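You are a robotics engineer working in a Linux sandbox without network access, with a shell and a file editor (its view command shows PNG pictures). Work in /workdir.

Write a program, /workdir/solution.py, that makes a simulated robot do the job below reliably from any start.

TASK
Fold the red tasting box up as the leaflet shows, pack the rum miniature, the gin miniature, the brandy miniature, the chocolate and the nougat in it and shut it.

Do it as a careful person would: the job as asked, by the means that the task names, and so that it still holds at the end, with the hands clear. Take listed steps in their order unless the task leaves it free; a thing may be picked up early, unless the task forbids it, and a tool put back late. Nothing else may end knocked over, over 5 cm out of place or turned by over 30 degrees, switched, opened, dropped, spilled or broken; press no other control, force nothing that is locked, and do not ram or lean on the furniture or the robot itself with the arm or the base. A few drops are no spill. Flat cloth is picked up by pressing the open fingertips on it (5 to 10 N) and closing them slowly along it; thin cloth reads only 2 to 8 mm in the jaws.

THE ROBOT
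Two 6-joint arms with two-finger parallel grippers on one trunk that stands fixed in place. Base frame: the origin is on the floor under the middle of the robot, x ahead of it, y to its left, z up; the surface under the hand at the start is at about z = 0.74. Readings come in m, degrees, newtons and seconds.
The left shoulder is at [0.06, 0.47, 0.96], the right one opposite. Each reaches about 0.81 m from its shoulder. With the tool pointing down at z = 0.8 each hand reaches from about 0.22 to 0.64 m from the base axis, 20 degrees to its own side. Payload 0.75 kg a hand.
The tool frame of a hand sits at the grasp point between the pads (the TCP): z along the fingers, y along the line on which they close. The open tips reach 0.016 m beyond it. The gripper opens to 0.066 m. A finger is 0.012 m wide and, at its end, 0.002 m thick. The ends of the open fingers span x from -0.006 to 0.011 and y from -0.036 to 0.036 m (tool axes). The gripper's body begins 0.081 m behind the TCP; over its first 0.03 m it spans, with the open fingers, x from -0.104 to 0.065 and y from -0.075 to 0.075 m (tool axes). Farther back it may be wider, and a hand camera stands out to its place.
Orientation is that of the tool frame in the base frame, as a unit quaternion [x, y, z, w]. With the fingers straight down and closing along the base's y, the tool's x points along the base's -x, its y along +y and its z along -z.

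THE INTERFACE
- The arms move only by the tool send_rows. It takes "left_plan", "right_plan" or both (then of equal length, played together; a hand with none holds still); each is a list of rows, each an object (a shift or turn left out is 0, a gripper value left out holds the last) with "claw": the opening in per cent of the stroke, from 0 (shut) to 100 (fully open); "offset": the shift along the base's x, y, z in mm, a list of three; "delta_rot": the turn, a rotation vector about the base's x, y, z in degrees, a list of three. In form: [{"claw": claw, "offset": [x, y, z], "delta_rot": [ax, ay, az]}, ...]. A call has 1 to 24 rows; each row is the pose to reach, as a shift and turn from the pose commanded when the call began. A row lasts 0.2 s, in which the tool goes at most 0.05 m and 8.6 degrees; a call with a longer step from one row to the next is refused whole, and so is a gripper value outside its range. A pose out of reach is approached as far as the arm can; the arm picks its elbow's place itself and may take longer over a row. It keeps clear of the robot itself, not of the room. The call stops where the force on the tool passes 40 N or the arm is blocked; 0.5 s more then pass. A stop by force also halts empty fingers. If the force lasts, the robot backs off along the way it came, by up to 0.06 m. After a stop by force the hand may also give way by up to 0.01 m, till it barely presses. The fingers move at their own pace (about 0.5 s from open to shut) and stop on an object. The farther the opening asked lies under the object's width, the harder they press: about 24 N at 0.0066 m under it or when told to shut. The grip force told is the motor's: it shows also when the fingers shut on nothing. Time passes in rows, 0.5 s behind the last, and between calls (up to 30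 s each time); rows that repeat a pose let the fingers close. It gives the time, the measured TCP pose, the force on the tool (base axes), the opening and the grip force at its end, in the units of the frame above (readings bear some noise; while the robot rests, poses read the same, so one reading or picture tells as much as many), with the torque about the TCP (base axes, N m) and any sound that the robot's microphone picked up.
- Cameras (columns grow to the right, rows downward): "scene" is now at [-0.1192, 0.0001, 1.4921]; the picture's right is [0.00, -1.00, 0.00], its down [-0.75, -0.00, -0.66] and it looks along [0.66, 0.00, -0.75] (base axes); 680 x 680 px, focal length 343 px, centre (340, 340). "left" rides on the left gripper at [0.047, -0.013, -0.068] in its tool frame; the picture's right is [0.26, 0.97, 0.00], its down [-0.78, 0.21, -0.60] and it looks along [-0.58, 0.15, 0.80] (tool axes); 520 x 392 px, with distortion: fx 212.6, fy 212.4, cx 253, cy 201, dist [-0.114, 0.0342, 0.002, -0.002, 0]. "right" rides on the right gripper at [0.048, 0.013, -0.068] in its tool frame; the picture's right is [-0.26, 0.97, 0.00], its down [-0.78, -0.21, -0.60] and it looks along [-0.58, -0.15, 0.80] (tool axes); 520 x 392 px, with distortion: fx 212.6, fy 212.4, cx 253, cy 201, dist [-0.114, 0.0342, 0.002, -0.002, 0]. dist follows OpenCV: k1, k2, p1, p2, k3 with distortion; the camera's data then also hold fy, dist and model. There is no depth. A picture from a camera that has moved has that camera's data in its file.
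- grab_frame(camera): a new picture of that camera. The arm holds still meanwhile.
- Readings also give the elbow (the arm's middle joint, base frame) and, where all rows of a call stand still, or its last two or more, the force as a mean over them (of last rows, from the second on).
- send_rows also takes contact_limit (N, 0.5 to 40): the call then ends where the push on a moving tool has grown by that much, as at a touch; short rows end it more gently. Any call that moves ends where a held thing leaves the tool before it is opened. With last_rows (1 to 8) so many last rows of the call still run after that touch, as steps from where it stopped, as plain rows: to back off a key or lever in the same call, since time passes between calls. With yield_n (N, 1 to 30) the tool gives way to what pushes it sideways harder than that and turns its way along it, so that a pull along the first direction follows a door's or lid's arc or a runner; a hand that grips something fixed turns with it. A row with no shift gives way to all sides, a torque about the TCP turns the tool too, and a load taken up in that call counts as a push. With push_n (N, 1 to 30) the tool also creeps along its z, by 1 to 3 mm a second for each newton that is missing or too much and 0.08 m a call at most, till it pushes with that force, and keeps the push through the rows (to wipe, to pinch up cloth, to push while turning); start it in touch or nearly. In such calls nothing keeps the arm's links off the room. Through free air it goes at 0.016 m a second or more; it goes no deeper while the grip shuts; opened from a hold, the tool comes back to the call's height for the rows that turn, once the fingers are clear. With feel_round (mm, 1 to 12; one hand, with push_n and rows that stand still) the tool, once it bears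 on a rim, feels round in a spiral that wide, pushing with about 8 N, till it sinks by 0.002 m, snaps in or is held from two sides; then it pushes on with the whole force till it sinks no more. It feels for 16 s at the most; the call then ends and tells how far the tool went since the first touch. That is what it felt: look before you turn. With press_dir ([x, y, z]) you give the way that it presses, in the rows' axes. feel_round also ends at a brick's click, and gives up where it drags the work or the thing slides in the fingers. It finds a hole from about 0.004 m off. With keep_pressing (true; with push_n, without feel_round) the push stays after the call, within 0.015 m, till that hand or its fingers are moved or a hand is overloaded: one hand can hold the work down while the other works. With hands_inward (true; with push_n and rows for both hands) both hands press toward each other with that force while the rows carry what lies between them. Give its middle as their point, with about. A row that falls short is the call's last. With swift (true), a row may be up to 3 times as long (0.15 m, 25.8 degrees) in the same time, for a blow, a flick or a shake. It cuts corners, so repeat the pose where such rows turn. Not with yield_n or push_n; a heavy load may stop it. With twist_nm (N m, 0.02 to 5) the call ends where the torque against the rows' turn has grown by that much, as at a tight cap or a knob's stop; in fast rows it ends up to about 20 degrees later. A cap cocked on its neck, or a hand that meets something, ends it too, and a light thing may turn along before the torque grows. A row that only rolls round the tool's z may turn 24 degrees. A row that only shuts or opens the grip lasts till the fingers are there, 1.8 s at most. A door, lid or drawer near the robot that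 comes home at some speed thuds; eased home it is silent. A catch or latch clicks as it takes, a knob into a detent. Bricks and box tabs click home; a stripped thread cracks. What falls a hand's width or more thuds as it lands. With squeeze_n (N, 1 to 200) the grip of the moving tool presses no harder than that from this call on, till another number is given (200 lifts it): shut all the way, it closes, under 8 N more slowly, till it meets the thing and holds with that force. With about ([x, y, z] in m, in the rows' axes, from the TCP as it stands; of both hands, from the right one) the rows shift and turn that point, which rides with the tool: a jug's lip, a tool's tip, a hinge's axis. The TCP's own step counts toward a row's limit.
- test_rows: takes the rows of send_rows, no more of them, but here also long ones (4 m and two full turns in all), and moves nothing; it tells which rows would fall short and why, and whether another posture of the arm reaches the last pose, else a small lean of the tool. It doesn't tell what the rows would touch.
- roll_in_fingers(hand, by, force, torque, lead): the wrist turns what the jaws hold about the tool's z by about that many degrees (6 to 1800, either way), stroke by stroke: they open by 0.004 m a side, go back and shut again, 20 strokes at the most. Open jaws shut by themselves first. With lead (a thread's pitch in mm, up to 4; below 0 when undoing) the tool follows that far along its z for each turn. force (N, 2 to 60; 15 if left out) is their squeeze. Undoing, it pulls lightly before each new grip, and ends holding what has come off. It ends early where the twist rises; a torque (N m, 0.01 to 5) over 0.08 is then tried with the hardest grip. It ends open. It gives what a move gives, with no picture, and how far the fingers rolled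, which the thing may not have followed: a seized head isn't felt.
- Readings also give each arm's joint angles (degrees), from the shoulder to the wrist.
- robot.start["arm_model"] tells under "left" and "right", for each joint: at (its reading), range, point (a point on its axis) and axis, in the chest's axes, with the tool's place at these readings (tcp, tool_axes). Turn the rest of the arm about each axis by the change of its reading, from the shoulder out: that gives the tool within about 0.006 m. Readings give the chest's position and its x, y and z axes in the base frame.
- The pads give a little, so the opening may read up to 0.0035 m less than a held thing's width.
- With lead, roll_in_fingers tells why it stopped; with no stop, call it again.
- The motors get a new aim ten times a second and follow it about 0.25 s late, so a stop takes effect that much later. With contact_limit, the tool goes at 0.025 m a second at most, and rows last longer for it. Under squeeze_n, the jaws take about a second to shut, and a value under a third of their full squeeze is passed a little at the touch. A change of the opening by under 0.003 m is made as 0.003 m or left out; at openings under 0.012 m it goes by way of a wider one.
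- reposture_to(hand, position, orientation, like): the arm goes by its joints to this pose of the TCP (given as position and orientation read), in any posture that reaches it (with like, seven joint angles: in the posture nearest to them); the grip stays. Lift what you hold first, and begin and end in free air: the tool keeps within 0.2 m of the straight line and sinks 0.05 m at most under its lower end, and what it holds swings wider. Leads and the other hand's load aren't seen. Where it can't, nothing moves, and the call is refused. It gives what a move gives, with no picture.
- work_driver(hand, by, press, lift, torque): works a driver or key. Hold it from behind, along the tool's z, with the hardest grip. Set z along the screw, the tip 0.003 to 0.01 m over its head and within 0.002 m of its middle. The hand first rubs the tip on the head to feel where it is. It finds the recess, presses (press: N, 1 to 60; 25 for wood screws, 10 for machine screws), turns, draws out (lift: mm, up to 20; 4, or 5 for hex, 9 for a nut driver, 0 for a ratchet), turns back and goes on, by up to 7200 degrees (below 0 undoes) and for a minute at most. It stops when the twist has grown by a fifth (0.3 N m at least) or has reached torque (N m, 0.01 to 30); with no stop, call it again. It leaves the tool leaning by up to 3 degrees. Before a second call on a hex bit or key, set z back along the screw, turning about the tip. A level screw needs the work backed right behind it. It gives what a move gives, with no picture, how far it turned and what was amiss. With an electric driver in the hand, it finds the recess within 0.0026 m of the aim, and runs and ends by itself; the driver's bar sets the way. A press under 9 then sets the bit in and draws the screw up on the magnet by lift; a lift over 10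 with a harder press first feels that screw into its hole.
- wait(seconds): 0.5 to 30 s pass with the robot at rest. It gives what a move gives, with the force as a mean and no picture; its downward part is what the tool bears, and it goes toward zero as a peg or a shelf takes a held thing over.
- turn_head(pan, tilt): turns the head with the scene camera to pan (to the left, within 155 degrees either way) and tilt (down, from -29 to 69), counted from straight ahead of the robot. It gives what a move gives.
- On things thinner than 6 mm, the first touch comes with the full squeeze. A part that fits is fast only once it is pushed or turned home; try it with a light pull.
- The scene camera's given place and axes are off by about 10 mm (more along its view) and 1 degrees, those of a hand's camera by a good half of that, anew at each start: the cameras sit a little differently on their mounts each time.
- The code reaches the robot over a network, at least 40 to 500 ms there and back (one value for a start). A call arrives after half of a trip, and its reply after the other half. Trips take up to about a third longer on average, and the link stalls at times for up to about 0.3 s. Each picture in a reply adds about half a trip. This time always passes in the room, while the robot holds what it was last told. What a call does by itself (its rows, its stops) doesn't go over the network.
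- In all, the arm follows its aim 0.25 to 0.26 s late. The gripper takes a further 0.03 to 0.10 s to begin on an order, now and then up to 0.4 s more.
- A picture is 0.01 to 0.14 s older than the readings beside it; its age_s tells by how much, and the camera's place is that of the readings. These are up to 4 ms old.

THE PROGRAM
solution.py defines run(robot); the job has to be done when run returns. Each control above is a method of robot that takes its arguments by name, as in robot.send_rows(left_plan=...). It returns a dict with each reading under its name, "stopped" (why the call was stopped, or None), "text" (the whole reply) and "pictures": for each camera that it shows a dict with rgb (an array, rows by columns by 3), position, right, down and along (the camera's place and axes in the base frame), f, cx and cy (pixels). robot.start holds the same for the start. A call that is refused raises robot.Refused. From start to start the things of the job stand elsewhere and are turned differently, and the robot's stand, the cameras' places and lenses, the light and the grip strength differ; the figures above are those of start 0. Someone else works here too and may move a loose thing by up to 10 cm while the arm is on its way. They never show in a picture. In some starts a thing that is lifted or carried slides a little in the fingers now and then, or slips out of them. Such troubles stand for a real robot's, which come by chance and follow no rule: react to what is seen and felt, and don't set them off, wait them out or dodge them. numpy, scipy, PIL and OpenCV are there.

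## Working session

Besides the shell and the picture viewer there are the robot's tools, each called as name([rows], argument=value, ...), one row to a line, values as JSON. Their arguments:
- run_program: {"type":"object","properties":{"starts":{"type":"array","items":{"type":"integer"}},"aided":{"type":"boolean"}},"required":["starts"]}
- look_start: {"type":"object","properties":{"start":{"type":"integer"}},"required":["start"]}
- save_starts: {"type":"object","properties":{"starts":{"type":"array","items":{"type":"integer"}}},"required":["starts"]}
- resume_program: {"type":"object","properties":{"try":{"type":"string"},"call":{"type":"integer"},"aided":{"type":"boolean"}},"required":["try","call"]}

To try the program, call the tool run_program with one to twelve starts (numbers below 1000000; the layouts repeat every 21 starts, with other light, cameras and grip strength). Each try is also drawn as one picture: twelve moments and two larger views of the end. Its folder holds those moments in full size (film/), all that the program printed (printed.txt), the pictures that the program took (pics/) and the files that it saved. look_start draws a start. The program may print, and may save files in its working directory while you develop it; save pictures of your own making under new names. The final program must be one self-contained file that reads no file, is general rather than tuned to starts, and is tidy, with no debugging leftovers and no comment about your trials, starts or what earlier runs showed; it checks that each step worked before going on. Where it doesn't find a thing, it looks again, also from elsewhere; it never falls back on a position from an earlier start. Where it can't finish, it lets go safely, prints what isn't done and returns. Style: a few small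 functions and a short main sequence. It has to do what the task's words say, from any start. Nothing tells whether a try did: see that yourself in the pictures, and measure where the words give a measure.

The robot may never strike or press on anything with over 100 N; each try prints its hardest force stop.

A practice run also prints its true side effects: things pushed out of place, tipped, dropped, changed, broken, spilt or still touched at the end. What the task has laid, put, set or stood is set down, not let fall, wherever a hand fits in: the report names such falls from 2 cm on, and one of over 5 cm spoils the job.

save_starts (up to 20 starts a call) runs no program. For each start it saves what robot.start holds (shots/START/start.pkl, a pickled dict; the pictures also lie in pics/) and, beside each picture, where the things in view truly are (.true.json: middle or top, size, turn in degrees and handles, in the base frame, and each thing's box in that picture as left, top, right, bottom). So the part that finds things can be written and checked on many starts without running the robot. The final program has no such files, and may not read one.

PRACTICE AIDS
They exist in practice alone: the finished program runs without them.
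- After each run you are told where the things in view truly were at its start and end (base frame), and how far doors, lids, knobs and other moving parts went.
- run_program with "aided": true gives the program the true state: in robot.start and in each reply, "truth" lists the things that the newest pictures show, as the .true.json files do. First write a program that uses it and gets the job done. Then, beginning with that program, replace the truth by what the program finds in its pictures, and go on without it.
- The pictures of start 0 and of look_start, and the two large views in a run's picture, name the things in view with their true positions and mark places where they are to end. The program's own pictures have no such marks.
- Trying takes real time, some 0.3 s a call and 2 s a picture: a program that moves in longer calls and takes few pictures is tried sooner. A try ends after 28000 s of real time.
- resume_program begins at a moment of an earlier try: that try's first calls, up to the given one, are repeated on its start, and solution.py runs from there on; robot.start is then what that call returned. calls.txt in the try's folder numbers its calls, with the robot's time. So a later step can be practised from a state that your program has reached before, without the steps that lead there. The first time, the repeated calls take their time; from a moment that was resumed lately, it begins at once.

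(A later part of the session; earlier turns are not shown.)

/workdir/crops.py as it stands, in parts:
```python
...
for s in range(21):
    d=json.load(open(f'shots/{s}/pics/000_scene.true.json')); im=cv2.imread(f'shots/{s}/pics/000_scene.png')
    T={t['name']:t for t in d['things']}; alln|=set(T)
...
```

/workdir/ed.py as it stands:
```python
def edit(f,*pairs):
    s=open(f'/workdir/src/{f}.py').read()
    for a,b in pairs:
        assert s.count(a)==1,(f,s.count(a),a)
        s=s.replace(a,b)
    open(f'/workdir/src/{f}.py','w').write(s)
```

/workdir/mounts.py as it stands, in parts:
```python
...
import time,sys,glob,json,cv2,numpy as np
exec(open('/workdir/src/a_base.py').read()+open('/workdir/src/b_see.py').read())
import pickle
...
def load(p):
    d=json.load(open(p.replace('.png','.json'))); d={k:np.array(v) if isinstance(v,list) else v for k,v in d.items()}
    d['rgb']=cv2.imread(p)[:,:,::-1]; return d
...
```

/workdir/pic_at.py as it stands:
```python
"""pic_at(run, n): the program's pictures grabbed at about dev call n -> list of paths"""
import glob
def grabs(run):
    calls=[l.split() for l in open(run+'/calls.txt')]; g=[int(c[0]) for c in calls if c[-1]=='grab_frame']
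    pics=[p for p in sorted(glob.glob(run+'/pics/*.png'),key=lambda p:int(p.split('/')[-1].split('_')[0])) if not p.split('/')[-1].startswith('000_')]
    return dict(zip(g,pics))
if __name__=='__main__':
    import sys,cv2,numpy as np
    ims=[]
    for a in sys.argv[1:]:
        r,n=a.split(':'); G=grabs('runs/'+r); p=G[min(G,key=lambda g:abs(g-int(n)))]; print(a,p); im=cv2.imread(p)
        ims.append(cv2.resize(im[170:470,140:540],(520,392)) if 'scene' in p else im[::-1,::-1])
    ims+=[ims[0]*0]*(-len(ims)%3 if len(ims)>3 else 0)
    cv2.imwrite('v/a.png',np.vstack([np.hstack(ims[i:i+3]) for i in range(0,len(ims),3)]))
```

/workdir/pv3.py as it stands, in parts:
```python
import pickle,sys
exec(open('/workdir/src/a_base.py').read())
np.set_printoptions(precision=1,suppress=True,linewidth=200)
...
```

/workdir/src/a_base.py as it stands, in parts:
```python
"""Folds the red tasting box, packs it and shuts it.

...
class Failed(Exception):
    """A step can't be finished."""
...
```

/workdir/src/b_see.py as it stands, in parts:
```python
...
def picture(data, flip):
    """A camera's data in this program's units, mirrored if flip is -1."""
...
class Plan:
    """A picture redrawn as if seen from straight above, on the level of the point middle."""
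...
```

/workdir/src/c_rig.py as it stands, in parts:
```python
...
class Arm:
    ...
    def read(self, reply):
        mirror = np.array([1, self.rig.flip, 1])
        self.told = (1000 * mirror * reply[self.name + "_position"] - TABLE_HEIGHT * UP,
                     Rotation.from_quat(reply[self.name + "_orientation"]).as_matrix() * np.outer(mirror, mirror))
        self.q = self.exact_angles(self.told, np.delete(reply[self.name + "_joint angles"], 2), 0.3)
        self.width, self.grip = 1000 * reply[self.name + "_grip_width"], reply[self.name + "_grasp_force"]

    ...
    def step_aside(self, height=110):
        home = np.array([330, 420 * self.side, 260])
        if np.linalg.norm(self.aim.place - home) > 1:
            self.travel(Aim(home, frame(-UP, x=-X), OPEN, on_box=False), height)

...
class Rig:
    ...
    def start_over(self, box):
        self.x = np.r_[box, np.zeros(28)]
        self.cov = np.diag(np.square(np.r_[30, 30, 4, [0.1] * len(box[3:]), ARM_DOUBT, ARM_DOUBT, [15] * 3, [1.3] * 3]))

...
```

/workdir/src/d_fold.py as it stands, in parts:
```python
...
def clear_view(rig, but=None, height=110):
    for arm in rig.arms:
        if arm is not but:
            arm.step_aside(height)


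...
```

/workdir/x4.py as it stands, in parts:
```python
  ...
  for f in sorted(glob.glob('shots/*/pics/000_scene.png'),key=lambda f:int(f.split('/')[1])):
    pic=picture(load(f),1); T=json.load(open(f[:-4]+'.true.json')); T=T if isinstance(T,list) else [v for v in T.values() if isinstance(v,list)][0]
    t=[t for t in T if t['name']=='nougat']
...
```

```bash
cd /workdir && python3 - <<'EOF'
from ed import edit
edit('c_rig',('''    rig.start_over(rig.box)
    for arm in rig.arms:
        arm.step_aside()
    for arm in rig.arms:
        if not any(min(look_round(rig, arm)) > 0.6 for _ in range(2)):
            raise Failed(f"the {arm.name} hand's views of the blank don't agree")
''','''    clear_view(rig)
    for _ in range(3):
        rig.start_over(rig.box)
        if all(min(look_round(rig, arm)) > 0.6 for arm in rig.arms):
            return
    raise Failed("the hands' views of the blank don't agree")
'''),
('''def look_round(rig, arm):
''','''def clear_view(rig, but=None, height=110):
    for arm in rig.arms:
        if arm is not but:
            arm.step_aside(height)


def look_round(rig, arm):
'''))
edit('d_fold',('''def clear_view(rig, but=None, height=110):
    for arm in rig.arms:
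        if arm is not but:
            arm.step_aside(height)


''',''))
EOF
./t5 084_start16 418 525 | cut -c1-150
```

```text
418 rf R[2 -120 56] e[2 -2 1] F[3 3 -1] w1.9 g33 | fr38 ri-1 in59 nfe87 fs84 ffe88 | 374 4 -1 
423 ro R[60 -147 34] e[0 -1 -1] F[-4 -2 4] w41.8 g0 | fr33 ri-1 in59 ns82 fs84 ffe88 | 374 4 -1 
424 ro R[63 -87 52] e[3 -2 -1] F[-5 -7 3] w42.2 g1 | fr65 ri2 in78 ns82 fs84 ffe88 | 375 4 -1 
425 ro R[64 -78 49] e[4 -3 -2] F[-1 -4 -1] w42.2 g0 | fr71 ri3 in89 ns82 fs84 ffe88 | 375 4 -1 
426 ro R[64 -70 42] e[4 -2 -4] F[-2 -4 7] w42.2 g1 | fr78 ri5 in105 ns85 fs84 ffe89 | 375 4 -1 
427 ro R[63 -69 32] e[3 -2 -3] F[-2 -3 6] w39.5 g1 | fr83 ri7 in122 ns90 fs90 ffe89 | 375 4 -1 
430 ro L[2 112 109] e[0 -1 0] F[3 -3 -2] | fr84 ri7 in123 fs90 ffe89 | 375 4 -1 
433 pinch_wall<latch R[60 -66 15] e[0 -2 -5] F[1 1 3] w36.5 g1 | fr88 ri8 in133 nfe90 fs89 ffe90 | 374 2 -1 
434 pinch_wall<latch R[59 -72 9] e[-1 -5 -10] F[-2 -3 5] w8.4 g33 | fr91 ri57 in122 ba-2 li-2 fs90 ffe90 | 372 6 -1 17
435 pinch_wall<latch R[59 -71 9] e[-1 -3 -8] F[-2 -2 4] w8.4 g34 | fr90 ri59 in120 ba-2 li-2 fs90 ffe90 | 372 7 -1 13
436 pinch_wall<latch R[59 -72 8] e[-1 -1 -6] F[-4 -3 7] w8.4 g33 | fr90 ri59 in120 ba-2 nfe90 fs90 ffe90 | 372 8 -1 5
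437 pinch_wall<latch R[59 -72 8] e[-1 1 -5] F[-3 -3 7] w8.4 g33 | fr90 ri60 in120 ns90 nfe90 fs90 ffe90 | 372 7 -1 
438 pinch_wall<latch R[58 -73 8] e[-2 0 -5] F[-3 -3 0] w8.7 g8 | fr90 ri60 in120 ns90 nfe90 fs90 ffe90 | 371 7 -1 
438 FAILED g<latch INJECTED no press
441 latch L[-92 117 100] e[0 -1 1] F[2 -3 -1] | fr52 ri32 in78 ns82 nfe88 fs84 ffe88 | 372 7 0 
442 latch R[64 -64 30] e[3 0 4] F[5 5 -1] w51.3 g0 | fr21 ri32 in77 ns82 nfe87 fs84 ffe78 | 368 37 6 
443 pinch_wall<latch R[58 -66 15] e[-2 -1 -5] F[5 5 -1] w36.1 g0 | fr23 ri29 in69 ns82 nfe87 fs78 ffe60 | 385 49 -7 
444 pinch_wall<latch R[59 -65 17] e[-1 1 -1] F[-3 -4 13] w14.8 g30 | fr43 ri34 in29 ba-2 ns82 fs63 ffe61 | 375 47 -2 11
445 pinch_wall<latch R[60 -63 21] e[0 5 4] F[-4 -3 14] w14.4 g28 | fr43 ri34 in27 ba-2 ns82 nfe87 fs62 ffe61 | 375 48 -2 5
446 pinch_wall<latch R[60 -62 23] e[0 9 8] F[-5 -4 18] w14.1 g28 | fr43 ri36 in28 ns82 nfe87 fs62 ffe61 | 375 48 -2 
447 pinch_wall<latch R[61 -61 24] e[0 12 11] F[-1 1 15] w14.1 g28 | fr47 ri37 in27 ns82 nfe87 fs59 ffe62 | 375 48 -2 
448 pinch_wall<latch R[61 -64 22] e[0 9 9] F[-2 -1 9] w16.3 g7 | fr42 ri37 in32 ns82 nfe87 fs61 ffe59 | 375 48 -2 
449 press_tabs<g L[-91 -22 89] e[1 0 0] F[-2 6 1] | fr42 ri37 in33 ns82 nfe87 fs61 ffe59 | 375 48 -2 
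451 FIT s 44/70 box [369.8 27.5 -1.2] err [-5.2 -20.5 0.8] fr90/42 ri55/37 in122/33 ns89/82 nfe89/87 fs89/61 ffe89/59
451 FIT L 21/36 box [369.8 26.7 -1.3] err [-5.2 -21.3 0.7] fr90/42 ri55/37 in122/33 ns88/82 nfe89/87 fs89/61 ffe89/59
462 press_tabs<g L[-80 -47 6] e[-8 24 -48] F[1 -1 2] | fr25 ri39 in50 ns68 nfe152 fs70 ffe52 | 373 46 1 
463 wait<press_tabs<g L[-81 -46 5] e[-8 25 -49] F[1 -1 2] R[62 -88 16] e[3 3 3] F[-1 -3 7] w21.7 g7 | fr25 ri39 in50 ns67 nfe152 fs70 ffe52 | 373 46 1
464 press_tabs<g R[66 -80 14] e[6 -7 5] F[-7 -13 21] w22.0 g9 | fr21 ri46 in43 ns60 nfe140 fs70 ffe50 | 378 54 1 
465 press_tabs<g R[63 -72 20] e[3 0 4] F[0 0 -2] w24.7 g0 | fr32 ri28 in45 ns60 nfe140 fs70 ffe60 | 376 57 2 
466 press_tabs<g R[64 -75 65] e[4 -2 1] F[4 4 1] w3.8 g6 | fr32 ri25 in36 ns60 nfe140 fs70 ffe71 | 372 61 5 !! STOP r5 r: the held thing left the tool
467 press_tabs<g L[-80 -47 7] e[-7 24 -47] F[-2 5 1] R[64 -71 73] e[4 1 10] F[2 1 -3] w4.2 g7 | fr40 ri23 in30 ns60 nfe138 fs70 ffe71 | 372 60 6 1
473 press_tabs<g R[48 -81 21] e[-12 -8 -31] F[3 4 0] w3.0 g2 | ri28 in65 ba-1 ns66 nfe91 fs70 ffe72 | 373 73 -2 !! STOP r8 r: the held thing left the 
474 press_tabs<g L[-81 -48 9] e[-8 22 -46] F[-2 4 1] R[48 -81 23] e[-11 -8 -29] F[-2 0 1] w3.0 g2 | fr2 ri28 in63 ba-1 ns66 nfe91 fs70 ffe72 | 373 73 
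475 wait<press_tabs<g L[-81 -49 9] e[-8 22 -45] F[-2 3 0] R[49 -81 23] e[-10 -8 -28] F[-1 -1 0] w2.7 g2 | fr3 ri28 in63 ba-1 ns66 nfe91 fs70 ffe72 | 3
478 latch L[-87 111 113] e[5 -7 14] F[2 -4 -1] | fr15 ri28 in56 ns66 nfe90 fs70 ffe85 | 374 65 0 
479 latch R[66 -57 40] e[5 6 14] F[6 7 -1] w50.9 g0 | fr15 ri29 in59 ns66 nfe90 fs70 ffe81 | 374 66 0 
480 pinch_wall<latch R[62 -61 28] e[2 4 8] F[5 4 -1] w36.5 g0 | fr15 ri30 in60 ns66 nfe90 fs78 ffe54 | 375 74 1 
481 pinch_wall<latch R[60 -66 17] e[0 0 -1] F[-1 -2 2] w1.9 g34 | fr9 ri22 in39 ns66 nfe90 fs70 ffe71 | 380 89 -2 
482 pinch_wall<latch R[60 -70 14] e[0 -2 -2] F[-5 -5 2] w1.9 g33 | fr6 ri24 in46 ns66 nfe90 fs70 ffe71 | 379 86 -2 
483 pinch_wall<latch R[60 -72 14] e[0 -1 0] F[-4 -5 2] w1.9 g33 | fr5 ri25 in53 ns66 nfe90 fs70 ffe71 | 379 83 -2 
484 pinch_wall<latch R[60 -73 13] e[0 0 0] F[-5 -6 2] w1.9 g33 | fr4 ri27 in59 ns66 nfe90 fs70 ffe71 | 379 82 -2 
485 pinch_wall<latch R[62 -72 14] e[2 1 1] F[0 0 1] w2.7 g7 | fr5 ri27 in58 ns66 nfe90 fs70 ffe71 | 380 82 -1 
486 press_tabs<g L[-90 -28 101] e[2 -6 12] F[-2 6 0] | fr5 ri27 in58 ns66 nfe90 fs70 ffe71 | 380 82 -1 
488 FIT s 30/61 box [383.5 46.7 0.3] err [3.5 -35.3 1.3] fr90/5 ri55/27 in122/58 ns88/66 nfe89/90 fs89/70 ffe89/71
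488 FIT L 19/20 box [383.2 46.3 0.] err [3.2 -35.7 1.] fr90/5 ri55/27 in122/58 ns88/66 nfe89/90 fs89/70 ffe89/71
492 press_tabs<g L[-82 -48 6] e[-9 22 -48] F[-1 -3 5] | fr6 ri27 in57 ns66 nfe90 fs70 ffe71 | 380 83 -1 
493 wait<press_tabs<g L[-82 -48 6] e[-9 22 -49] F[-1 -1 5] R[47 -92 15] e[2 2 2] F[1 0 0] w2.7 g8 | fr6 ri27 in57 ns66 nfe90 fs70 ffe71 | 380 83 -1 
494 press_tabs<g R[58 -74 9] e[-2 -1 1] F[-10 -10 9] w2.7 g8 | ri28 in63 ns66 nfe90 fs70 ffe71 | 380 95 4 
495 press_tabs<g R[64 -68 26] e[4 4 10] F[1 1 -3] w25.5 g0 | ri28 in63 ns66 nfe90 fs70 ffe71 | 380 95 3 
496 press_tabs<g R[67 -65 78] e[6 7 14] F[8 8 0] w3.0 g0 | ri28 in63 ns66 nfe90 fs70 ffe71 | 380 95 3 
502 press_tabs<g R[61 -71 52] e[1 2 1] F[4 5 23] w3.0 g0 | ri1 in91 ns66 nfe90 fs70 ffe71 | 380 95 3 
503 wait<press_tabs<g L[-78 -44 4] e[-5 26 -50] F[1 1 6] R[61 -71 52] e[1 2 1] F[4 5 24] w3.0 g0 | in91 ns66 nfe90 fs70 ffe71 | 380 95 3 
506 latch L[-93 116 100] e[-1 -2 1] F[2 -3 -2] | fr12 ri12 in65 ns66 nfe90 fs70 ffe71 | 380 95 3 
507 latch R[61 -59 33] e[1 4 6] F[6 7 0] w50.9 g0 | fr13 ri12 in65 ns66 nfe90 fs86 ffe64 | 389 95 5 
512 FIT s 208/266 box [386.4 97. 6.1] err [-2.6 2. 1.1] fr45 ri20 in75 ns88/66 nfe89 fs87/83 ffe89
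515 FIT s 186/281 box [384.1 96.7 5.5] err [-4.9 1.7 0.5] fr3/13 ri15/12 in72/65 ns88/66 nfe89/90 fs87 ffe89
519 FIT s 212/256 box [369.3 18.6 0.4] err [-3.7 1.6 0.4] fr6/14 ri14/12 in71/65 ns88/66 nfe89/90 fs86 ffe89
524 FIT s 195/259 box [372.8 14.3 0.4] err [-4.2 1.3 0.4] fr8/14 ri13/12 in70/65 ns88/66 nfe89/90 fs86/83 ffe89/72
```

```bash
cd /workdir && ./tr 084_start34 352 368 | cut -c1-330; echo; ./t5 084_start16 525 700 | grep -v "^[0-9]* \(pinch_wall\|press_tabs\|ro \)" | cut -c1-170; ./tr 084_start16 626 636 | cut -c1-300
```

```text
352 travel<bring R[-31 -34 69] e[-1 1 1] F[2 1 3] w0.0 g24 | ri1 in74 ns82 nbe87 ffe87 | 361 5 -2 
354 bring<attempt L[-1 216 4] e[0 1 1] F[1 0 23] w0.0 g25 R[-32 -34 5] e[-2 1 2] F[-4 -11 19] w0.0 g24 | ri1 in74 ns82 nbe87 ffe87 | 361 5 -2 
355 bring<attempt L[-7 225 4] e[2 -3 1] F[7 -6 13] w0.0 g26 R[-32 -27 5] e[0 -4 2] F[-5 -12 13] w0.0 g25 | ri1 in74 ns82 nbe87 ffe87 | 361 11 -1 
356 bring<attempt L[-12 232 64] e[-4 7 -5] F[-1 -1 -2] w0.0 g26 R[-40 -18 65] e[-8 10 -4] F[0 -1 -3] w0.0 g25 | ri1 in74 ns82 nbe87 ffe87 | 359 16 -1 
358 travel<hold_down L[0 90 90] e[5 72 8] F[0 5 1] w39.6 g0 | ri1 in74 ns82 nbe87 fs82 ffe87 fbe88 | 359 16 -1 
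359 travel<hold_down L[-1 41 91] e[-1 26 8] F[-6 10 2] w40.5 g0 | ri1 in74 ns82 nbe87 fs82 ffe87 fbe88 | 359 16 -1 !! left hand out of reach, approached as far as the arm can: row 8 (row 8: the arm wo
360 hold_down L[-1 41 91] e[0 25 84] F[-6 12 3] w40.5 g0 | ri1 in74 ns82 nbe87 fs82 ffe87 fbe88 | 359 16 -1 !! left hand out of reach, approached as far as the arm can: row 1 (row 1: the arm would mee
361 hold_down L[-1 40 91] e[0 25 88] F[-5 11 3] w40.5 g0 | ri1 in74 ns82 nbe87 fs82 ffe87 fbe88 | 359 16 -1 !! left hand out of reach, approached as far as the arm can: row 1 (row 1: the arm would mee
363 travel<raise_front R[-7 -47 70] e[3 110 11] F[6 -8 -3] w0.0 g25 | ri1 in74 ns82 nbe87 fs82 ffe87 | 359 16 -1 !! right hand out of reach, approached as far as the arm can: row 1 (row 1: the arm wou
364 astride<raise_front R[-7 -86 68] e[-3 56 11] F[-13 -15 4] w23.9 g0 | ri1 in74 ns82 nbe87 fs82 ffe87 | 359 16 -1 !! stopped in row 8 (left hand): the arm was blocked (hand on the other arm); the co
364 FAILED astride<raise_front stopped in row 8 (left hand): the arm was blocked (hand on the other arm); the commanded pose is now the measured one
365 let_go L[-39 11 94] e[1 1 -2] F[9 10 -9] w66.0 g0 | ri1 in74 ns82 nbe87 fs82 ffe87 | 359 16 -1 
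366 let_go L[-54 1 152] e[-14 -9 -5] F[6 4 -10] w66.0 g0 | ri1 in74 ns82 nbe87 fs82 ffe87 | 359 16 -1 
367 let_go R[6 -86 79] e[7 2 5] F[-8 -7 -1] w66.0 g0 | ri1 in74 ns82 nbe87 fs82 ffe87 | 359 16 -1 
368 let_go R[10 -90 134] e[10 -1 0] F[-5 -4 -6] w66.0 g0 | ri1 in74 ns82 nbe87 fs82 ffe87 | 359 16 -1 

529 rf R[2 -131 31] e[2 0 1] F[-4 -6 2] w1.9 g33 | fr11 ri15 in63 ns66 nfe90 fs83 ffe72 | 378 11 0 
530 rf R[3 -95 69] e[3 -1 -2] F[-6 -9 -6] w1.9 g33 | fr67 ri9 in24 ns66 nfe90 fs80 ffe84 | 379 11 0 
531 wait<rf L[-24 -3 7] e[-20 -22 4] F[-7 4 24] w39.5 g0 R[3 -94 70] e[3 -1 -2] F[-4 -7 -5] w1.9 g33 | fr68 ri9 in24 ns66 nfe90 fs80 ffe84 | 379 11 0 
532 rf R[3 -116 55] e[3 1 0] F[5 5 -2] w1.9 g34 | fr41 ri11 in43 ns66 nfe90 fs80 ffe84 | 379 11 0 
555 FIT s 166/182 box [379.3 17.4 0.1] err [-4.7 1.4 0.1] fr90/91 ri55/15 in122/90 ns89/92 nfe89/132 fs89/85 ffe89/105
555 FIT L 91/102 box [379.9 17.5 0.2] err [-4.1 1.5 0.2] fr90/91 ri55/15 in122/90 ns92/92 nfe89/132 fs88/85 ffe89/105
561 wait<press_tabs<g L[-71 -71 57] e[1 1 3] F[-3 7 34] R[63 -59 48] e[9 16 35] F[-3 -2 25] w34.2 g8 | fr91 ri30 in76 ns92 nfe127 fs84 ffe92 | 384 16 0 
562 FAILED press_tabs<g STOP r5 r: the force on the tool passed
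565 latch L[-89 112 114] e[3 -5 15] F[2 -4 -2] | fr53 ri18 in63 ns82 fs84 ffe88 | 385 22 -1 
566 latch R[70 -57 54] e[9 6 28] F[2 1 7] w50.9 g0 | fr34 ri27 in94 ns85 nfe81 fs84 ffe83 | 389 30 0 
575 FIT s 117/117 box [383.8 35.3 -1.9] err [-3.2 1.3 0.1] fr90/18 ri55/33 in122/120 ba-0/-3 ns92/82 nfe89/90 fs88/92 ffe89/87
575 FIT L 27/50 box [383.4 35.2 -1.9] err [-3.6 1.2 0.1] fr90/18 ri55/33 in122/120 ba-0/-3 ns92/82 nfe89/90 fs88/92 ffe89/87
581 wait<press_tabs<g L[-65 -65 47] e[7 7 -7] F[1 -1 32] R[60 -75 32] e[-1 13 19] F[-3 -2 5] w2.7 g8 | fr19 ri33 in121 ns92 nfe98 fs92 ffe87 | 388 33 -2 
588 wait<press_tabs<g L[-66 -65 47] e[7 7 -7] F[-1 4 28] R[47 -78 22] e[-12 -5 -30] F[-1 2 3] w3.4 g1 | fr29 ri18 in71 ns92 nfe98 fs92 ffe88 | 389 31 -3 
591 latch L[-92 115 101] e[0 -3 2] F[2 -4 -2] | fr22 ri11 in55 ns82 nfe91 fs84 ffe87 | 387 32 -4 
592 latch R[60 -66 25] e[0 -2 -2] F[6 7 -3] w50.9 g0 | fr22 ri11 in55 ns82 nfe91 fs84 ffe87 | 387 32 -4 
601 FIT s 120/121 box [391.4 45.2 -8.7] err [-3.6 1.2 0.3] fr90/21 ri55/11 in122/55 ns92/82 nfe89/90 fs88/90 ffe89/83
601 FIT L 27/27 box [391.1 45.1 -8.8] err [-3.9 1.1 0.2] fr90/21 ri55/11 in122/55 ns92/82 nfe89/90 fs88/90 ffe89/83
606 wait<press_tabs<g L[-66 -65 47] e[6 7 -7] F[0 1 31] R[59 -77 8] e[-3 -1 -5] F[-1 0 1] w2.7 g7 | fr21 ri11 in55 ns92 nfe101 fs90 ffe83 | 395 44 -9 
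616 wait<press_tabs<g L[-66 -65 47] e[6 6 -7] F[1 0 32] R[53 -72 47] e[-6 0 -5] F[-2 -3 21] w3.8 g0 | fr21 ri11 in55 ns92 nfe101 fs92 ffe90 | 397 42 -11 
619 latch L[-91 118 98] e[1 0 -1] F[3 -3 -3] | fr22 ri11 in55 ns82 nfe91 fs84 ffe88 | 395 43 -11 
620 latch R[60 -63 28] e[0 0 1] F[4 8 -3] w50.9 g0 | fr22 ri11 in55 ns82 nfe91 fs84 ffe88 | 395 43 -11 
625 FIT s 410/435 box [390.9 43. -10.8] err [-4.1 1. 0.2] fr26 ri17/11 in75/55 ns92 nfe89 fs88 ffe89
628 FIT s 274/290 box [390.3 43.1 -11.] err [-4.7 1.1 0.] fr26/21 ri2 in60 ns92/82 nfe89/91 fs88 ffe89
632 FIT s 218/241 box [365.6 14.8 -2.5] err [-4.4 0.8 0.5] fr26/23 ri2/11 in60/55 ns92/82 nfe89/90 fs88 ffe89
634 FAILED travel<hold_down STOP r10 l: the arm was blocked (hand on
641 FIT s 299/313 box [366.3 14.8 -2.3] err [-3.7 0.8 0.7] fr45/23 ri20/11 in75/55 ns92 nfe89 fs87 ffe89
641 FAILED fold_front<attempt the inner wall's tabs won't click into their slots
648 FIT s 404/451 box [366.9 14.7 -2.2] err [-3.1 0.7 0.8] fr16/23 ri3/11 in72/55 ns92 nfe89 fs86 ffe89
652 FIT s 334/382 box [367.4 13.3 -2.3] err [-3.6 0.3 0.7] fr17/23 ri2/11 in72 ns92/82 nfe89/90 fs85/84 ffe89/88
658 rf R[1 -130 36] e[1 -1 -1] F[-3 -5 2] | fr22 ri18 in71 nfe90 fs84 ffe88 | 371 12 -3 
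659 rf R[3 -94 74] e[3 -1 2] F[-4 -7 2] | fr37 ri18 in73 nfe90 fs84 ffe88 | 371 12 -3 
660 wait<rf L[2 13 8] e[3 -3 5] F[-5 6 22] w40.3 g0 R[2 -93 74] e[2 0 3] F[-4 -5 1] | fr37 ri18 in74 nfe90 fs84 ffe88 | 371 12 -3 
661 rf R[0 -116 56] e[0 1 1] F[4 6 -1] | fr31 ri18 in71 nfe90 fs84 ffe88 | 371 12 -3 
684 FIT s 226/257 box [364.8 13.1 -1.9] err [-4.2 0.1 0.1] fr90/90 ri55/60 in122/120 ns89/89 nfe89/90 fs89/89 ffe89/90
684 FIT L 93/107 box [365.4 13.1 -1.8] err [-3.6 0.1 0.2] fr90/90 ri55/60 in122/120 ns89/89 nfe89/90 fs87/89 ffe89/90
689 wait<press_tabs<g L[-72 -72 54] e[0 0 0] F[-2 4 32] R[60 -72 10] e[-1 1 -4] F[-5 -5 2] w9.1 g7 | fr90 ri82 in98 ns89 nfe90 fs89 ffe90 | 369 13 -2 
697 wait<press_tabs<g L[-71 -71 52] e[1 1 -2] F[-2 6 31] R[60 -74 52] e[0 -2 1] F[1 2 26] w3.0 g0 | fr90 ri92 in88 ns90 nfe91 fs90 ffe91 | 369 13 -2 
700 latch L[-93 114 101] e[-1 -3 2] F[2 -4 -1] | fr89 ri91 in88 ns90 nfe90 fs90 ffe90 | 368 13 -2 
626 travel<bring L[2 256 66] e[2 1 -2] F[0 0 1] w0.0 g24 | fl1 ns82 nbe87 fs84 fbe86 | 395 42 -11 
627 travel<bring R[-62 4 70] e[1 -1 2] F[-5 -10 0] w0.0 g24 | fr21 in55 fl1 ns82 nfe91 nbe87 | 395 42 -11 
629 bring<attempt L[-1 256 4] e[-1 1 1] F[-1 5 24] w0.0 g23 R[-61 5 6] e[0 0 3] F[3 8 21] w0.0 g24 | fr22 fl1 ns82 nfe91 nbe87 | 395 42 -11 
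630 bring<attempt L[-64 220 5] e[4 4 2] F[12 3 12] w0.0 g24 R[-79 -42 6] e[0 -1 3] F[2 8 13] w0.0 g23 | fr23 fl1 ns82 nfe90 nbe87 | 373 17 -3 
631 bring<attempt L[-77 209 65] e[-12 -11 -5] F[-1 0 -3] w0.0 g24 R[-83 -50 60] e[-5 -8 -11] F[1 0 -1] w0.0 g24 | fr23 in55 fl1 ns82 nfe90 nbe87 | 370 14 -3 
633 travel<hold_down L[-18 74 93] e[-13 56 11] F[-3 2 2] w39.9 g0 | fr23 ri11 in55 ns82 nfe90 nbe87 fs84 ffe88 fbe86 | 370 14 -3 
634 travel<hold_down L[30 63 72] e[29 48 -10] F[2 -1 -2] w39.9 g0 | fr23 ri11 in55 ns82 nfe90 nbe87 fs84 ffe88 fbe86 | 370 14 -3 !! stopped in row 10 (left hand): the arm was blocked (hand on the othe
634 FAILED travel<hold_down stopped in row 10 (left hand): the arm was blocked (hand on the other arm); the commanded pose is now the measured one
635 let_go L[36 64 81] e[6 1 7] F[1 1 -8] w66.1 g0 | fr23 ri11 in55 ns82 nfe90 nbe87 fs84 ffe88 fbe86 | 370 14 -3 
636 let_go L[38 75 121] e[8 11 -13] F[2 4 -19] w65.7 g0 | fr23 ri11 in55 ns82 nfe90 nbe87 fs84 ffe88 fbe86 | 370 14 -3 
```

```bash
cd /workdir && grep -ho "heard.*" runs/0[5-8]*/trace.txt | cut -c1-60 | sort | uniq -c | sort -rn | head; echo; python3 - <<'EOF'
import pickle,glob,re,collections
C=collections.Counter()
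for r in sorted(glob.glob('runs/08[0-4]_*')):
    try: L=pickle.load(open(r+'/log.pkl','rb'))
    except Exception: continue
    for n,c,rep,*_ in L:
        for l in rep['text'].split('\n'):
            if 'out of reach' in l: C[(r[5:],c[:40],re.sub(r'[\d.]+','#',l[l.find('(row'):])[:70])]+=1
for k,v in C.items():
    if not k[0].startswith('084') : print(v,*k)
print(collections.Counter(k[2] for k in C))
EOF
```

```text
     30 heard: click, click
      2 heard: thud

1 080_start5 go<travel<hold_down (row #: the arm would meet the other arm; short by # m and # degrees)
1 080_start5 go<hold_down<fold_front (row #: the arm would meet the other arm; short by # m and # degrees)
1 080_start5 work<hold_down<fold_front (row #: the arm would meet the other arm; short by # m and # degrees)
1 083_start7 go<travel<hold_down (row #: the arm would meet the other arm; short by # m and # degrees)
1 083_start7 go<hold_down<fold_front (row #: the arm would meet the other arm; short by # m and # degrees)
1 083_start7 work<hold_down<fold_front (row #: the arm would meet the other arm; short by # m and # degrees)
1 083_start7 go<travel<roll_over (row #: the arm would meet the other arm; short by # m and # degrees)
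1 083_start7 work<press_tabs<latch (row #: the arm would meet the robot's body; short by # m and # degree
Counter({'(row #: the arm would meet the other arm; short by # m and # degrees)': 31, "(row #: the arm would meet the robot's body; short by # m and # degree": 3, '(row #: joint # at its end (# is at the shoulder); short by # m and # ': 1})
```

```bash
cd /workdir && ./tr 084_start36 712 732 | cut -c1-210; ./tr 084_start39 728 760 | grep bring | cut -c1-200 | head -14;  ./t5 084_start39 720 745 | grep FIT
```

```text
712 let_go<latch R[42 -92 35] e[1 0 -1] F[7 8 -1] w66.0 g0 | fr44 ri14 in31 ns70 nfe80 nbe87 nw1 fs73 ffe88 | 314 168 31 
713 latch L[-90 116 102] e[2 -2 3] F[0 -4 0] w0.0 g23 | fr44 ri14 in31 ns70 nfe80 nbe87 nw1 ffe88 | 314 168 31 
714 latch R[61 -65 25] e[1 -1 -1] F[6 7 -3] w51.2 g0 | fr44 ri14 in31 ns70 nfe80 nbe87 nw1 ffe88 | 314 169 31 
715 let_go R[59 -67 26] e[-1 -2 -2] F[0 -1 -2] w66.0 g0 | fr44 ri15 in31 ns70 nfe80 nbe87 nw1 ffe88 | 314 170 31 
716 let_go R[62 -67 89] e[1 -2 0] F[0 -1 -2] w66.0 g0 | fr44 ri14 in31 ns70 nfe80 nbe87 nw1 ffe88 | 314 170 31 
717 travel<step_aside L[82 335 244] e[4 1 0] F[-2 0 -1] w66.0 g0 | fr44 ri14 in31 ns70 nfe80 nbe87 fs73 ffe88 | 314 170 31 
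718 travel<step_aside R[-89 -489 247] e[2 -1 3] F[5 0 1] w66.0 g0 | in31 fl1 ns70 nbe87 nw1 fs73 ffe88 | 314 170 31 
719 FAILED fold_front<attempt the inner wall's tabs won't click into their slots
720 let_go<set_down L[154 206 245] e[1 0 -2] F[-1 0 -2] w66.0 g0 | fl1 nbe87 nw1 fs73 ffe88 fbe86 | 314 170 31 
721 let_go<set_down L[153 207 309] e[0 2 3] F[0 0 -2] w66.0 g0 | fl1 nbe87 nw1 fs73 ffe88 fbe86 | 314 170 31 
722 let_go<set_down R[-331 -483 250] e[0 0 2] F[0 1 -3] w66.0 g0 | fl1 nbe87 nw1 fs73 ffe88 fbe86 | 314 170 31 
723 let_go<set_down R[-332 -484 310] e[-1 0 1] F[0 0 -2] w66.0 g0 | fl1 nbe87 nw1 fs73 ffe88 fbe86 | 314 170 31 
724 travel<step_aside L[149 206 246] e[0 0 2] F[1 0 2] w66.0 g0 | fl1 nbe87 nw1 fs73 ffe88 fbe86 | 314 170 31 
725 travel<step_aside R[-331 -483 242] e[1 -1 -2] F[0 -1 1] w66.0 g0 | fl1 nbe87 nw1 fs73 ffe88 fbe86 | 314 170 31 
727 travel<bring L[61 215 68] e[-1 1 0] F[1 -1 2] w0.0 g23 | fl1 ns70 nbe87 nw1 fs73 fbe86 | 314 170 31 
729 bring<attempt L[60 213 1] e[2 -3 -2] F[-2 3 2] w0.0 g23 | fl1 nbe86 nw1 fs73 ffe88 fbe86 | 263 166 26 46
730 bring<attempt L[52 206 -3] e[-72 227 -6] F[0 -3 3] w0.0 g23 | ba-2 li-3 fl1 ns73 nbe86 nw1 fs73 ffe88 fbe86 fw-4 | 173 227 -21 43 !! stopped in row 7 (left hand): the force on the tool passed its 
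730 FAILED bring<attempt stopped in row 7 (left hand): the force on the tool passed its limit at 40 N (the readings are from after the stop); the commanded pose is now the measured one
731 bring<attempt L[56 203 65] e[4 -3 3] F[-1 0 -3] w0.0 g24 | | 394 280 11 !! heard: thud
732 FAILED follow<bring the box is out of sight
ENDED the box is out of sight
736 travel<bring L[0 215 69] e[0 0 1] F[1 0 2] w0.0 g17 | fl1 ns81 nbe87 fs70 fbe86 | 350 168 10 
738 travel<bring L[0 214 67] e[0 -1 -1] F[-3 0 1] w0.0 g17 | fl1 ns81 nbe87 fs70 ffe82 fbe86 | 350 168 10 
740 bring<attempt L[-2 216 5] e[-1 0 2] F[-4 7 21] w0.0 g17 | fl1 ns81 nbe87 fs70 ffe82 fbe86 | 350 168 10 
741 bring<attempt L[26 31 4] e[1 9 1] F[-2 7 11] w0.0 g17 | fl1 ns81 nbe87 fs70 ffe82 fbe86 | 376 10 3 
742 bring<attempt L[27 12 4] e[2 -9 1] F[-1 8 12] w0.0 g17 | fl1 ns81 nbe87 fs70 ffe82 fbe86 | 378 -6 2 
743 bring<attempt L[20 -1 67] e[-8 -13 -2] F[1 0 -2] w0.0 g17 | fl1 ns81 nbe87 fs70 ffe82 fbe86 | 377 -12 2 
745 travel<bring R[-31 -38 71] e[-1 -3 3] F[1 0 2] w0.0 g19 | fl1 ns81 nfe82 nbe87 fs70 fbe86 | 377 -12 2 
746 travel<bring L[-10 205 65] e[-10 -9 -3] F[0 -1 2] w0.0 g16 | fl1 ns81 nfe82 nbe87 fs70 fbe86 | 377 -12 2 
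748 travel<bring R[-62 -33 66] e[0 2 -2] F[1 1 1] w0.0 g19 | fr30 ri39 in24 fl1 ns81 nfe82 nbe87 ffe82 | 377 -12 2 
749 travel<bring L[0 215 69] e[0 0 1] F[-1 1 1] w0.0 g17 | fr30 ri39 in24 fl1 ns81 nfe82 nbe87 | 377 -12 2 
751 bring<attempt R[-63 -35 6] e[-2 -1 3] F[-3 -10 21] w0.0 g19 L[2 216 4] e[2 0 1] F[-1 -3 18] w0.0 g17 | fr30 ri39 in24 fl1 ns81 nfe82 nbe87 | 377 -11 2 
752 bring<attempt R[-67 15 7] e[1 -3 3] F[-3 -11 13] w0.0 g19 L[5 265 4] e[1 -2 1] F[2 -7 13] w0.0 g17 | fr30 ri38 in24 fl1 ns81 nfe82 nbe87 | 372 32 1 
753 bring<attempt R[-77 26 66] e[-10 11 -5] F[0 0 -3] w0.0 g19 L[7 275 67] e[2 10 -2] F[0 0 -3] w0.0 g17 | fr30 ri38 in24 fl1 ns81 nfe82 nbe87 | 369 40 0 
755 travel<bring R[-73 -23 66] e[-11 12 -2] F[2 1 1] w0.0 g19 | fr30 ri38 in24 fl1 ns81 nfe82 nbe87 | 369 40 0 
728 FIT s 123/237 box [357.8 160.2 12.3] err [7.8 -7.8 2.3] fr42 ri19 in75 ns89/81 nfe89 fs88/70 ffe89
735 FIT s 105/217 box [357.2 160.5 12.1] err [7.2 -7.5 2.1] fr3 ri21 in75 ns89/81 nfe89 fs87/70 ffe89
737 FIT s 146/272 box [356.4 173.8 10.1] err [6.4 5.8 0.1] fr1 ri19 in75 ns89/81 nfe89 fs87/70 ffe89/82
739 FIT s 141/292 box [356.5 172.8 9.8] err [6.5 4.8 -0.2] fr1 ri18 in74 ns89/81 nfe89 fs87/70 ffe89/82
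744 FIT s 22/76 box [368.9 55.7 28.5] err [-8.1 67.7 26.5] fr1 ri18 in74 ns89/81 nfe89 fs87/70 ffe89
```

```bash
cd /workdir && cat > edge.py <<'EOF'
import sys,glob,json,cv2,numpy as np
exec(open('/workdir/src/a_base.py').read()+open('/workdir/src/b_see.py').read())
def load(p):
    d=json.load(open(p.replace('.png','.json'))); d={k:np.array(v) if isinstance(v,list) else v for k,v in d.items()}
    d['rgb']=cv2.imread(p)[:,:,::-1]; return d
ims=[]
for s in range(21):
    f=glob.glob(f'shots/{s}/pics/000_scene.png')
    if not f: continue
    pic=picture(load(f[0]),1); T=json.load(open(f[0][:-4]+'.true.json')); T=T if isinstance(T,list) else [v for v in T.values() if isinstance(v,list)][0]
    b=[t for t in T if t['name']=='red tasting box'][0]; 
    pl=Plan(pic,np.array([450.,0,0]),720,4); im=np.ascontiguousarray(np.uint8(pl.rgb[::-1,::-1,::-1]))[70:265]
    for x in (200,250,300): r=int((1170-x)/4)-70; cv2.line(im,(0,r),(360,r),(0,255,0) if x!=250 else (0,255,255),1)
    cv2.putText(im,f"{s} {b['centre'][:2]} {b['yaw']}",(3,14),0,.45,(255,0,0),1); ims.append(im)
ims+=[ims[0]*0]*(-len(ims)%4); cv2.imwrite('v/a.png',np.vstack([np.hstack(ims[i:i+4]) for i in range(0,len(ims),4)]))
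EOF
python3 edge.py; python3 pic_at.py 084_start36:728 084_start36:732 >/dev/null; cp v/a.png v/b.png; python3 edge.py
```

```text
(no output)
```

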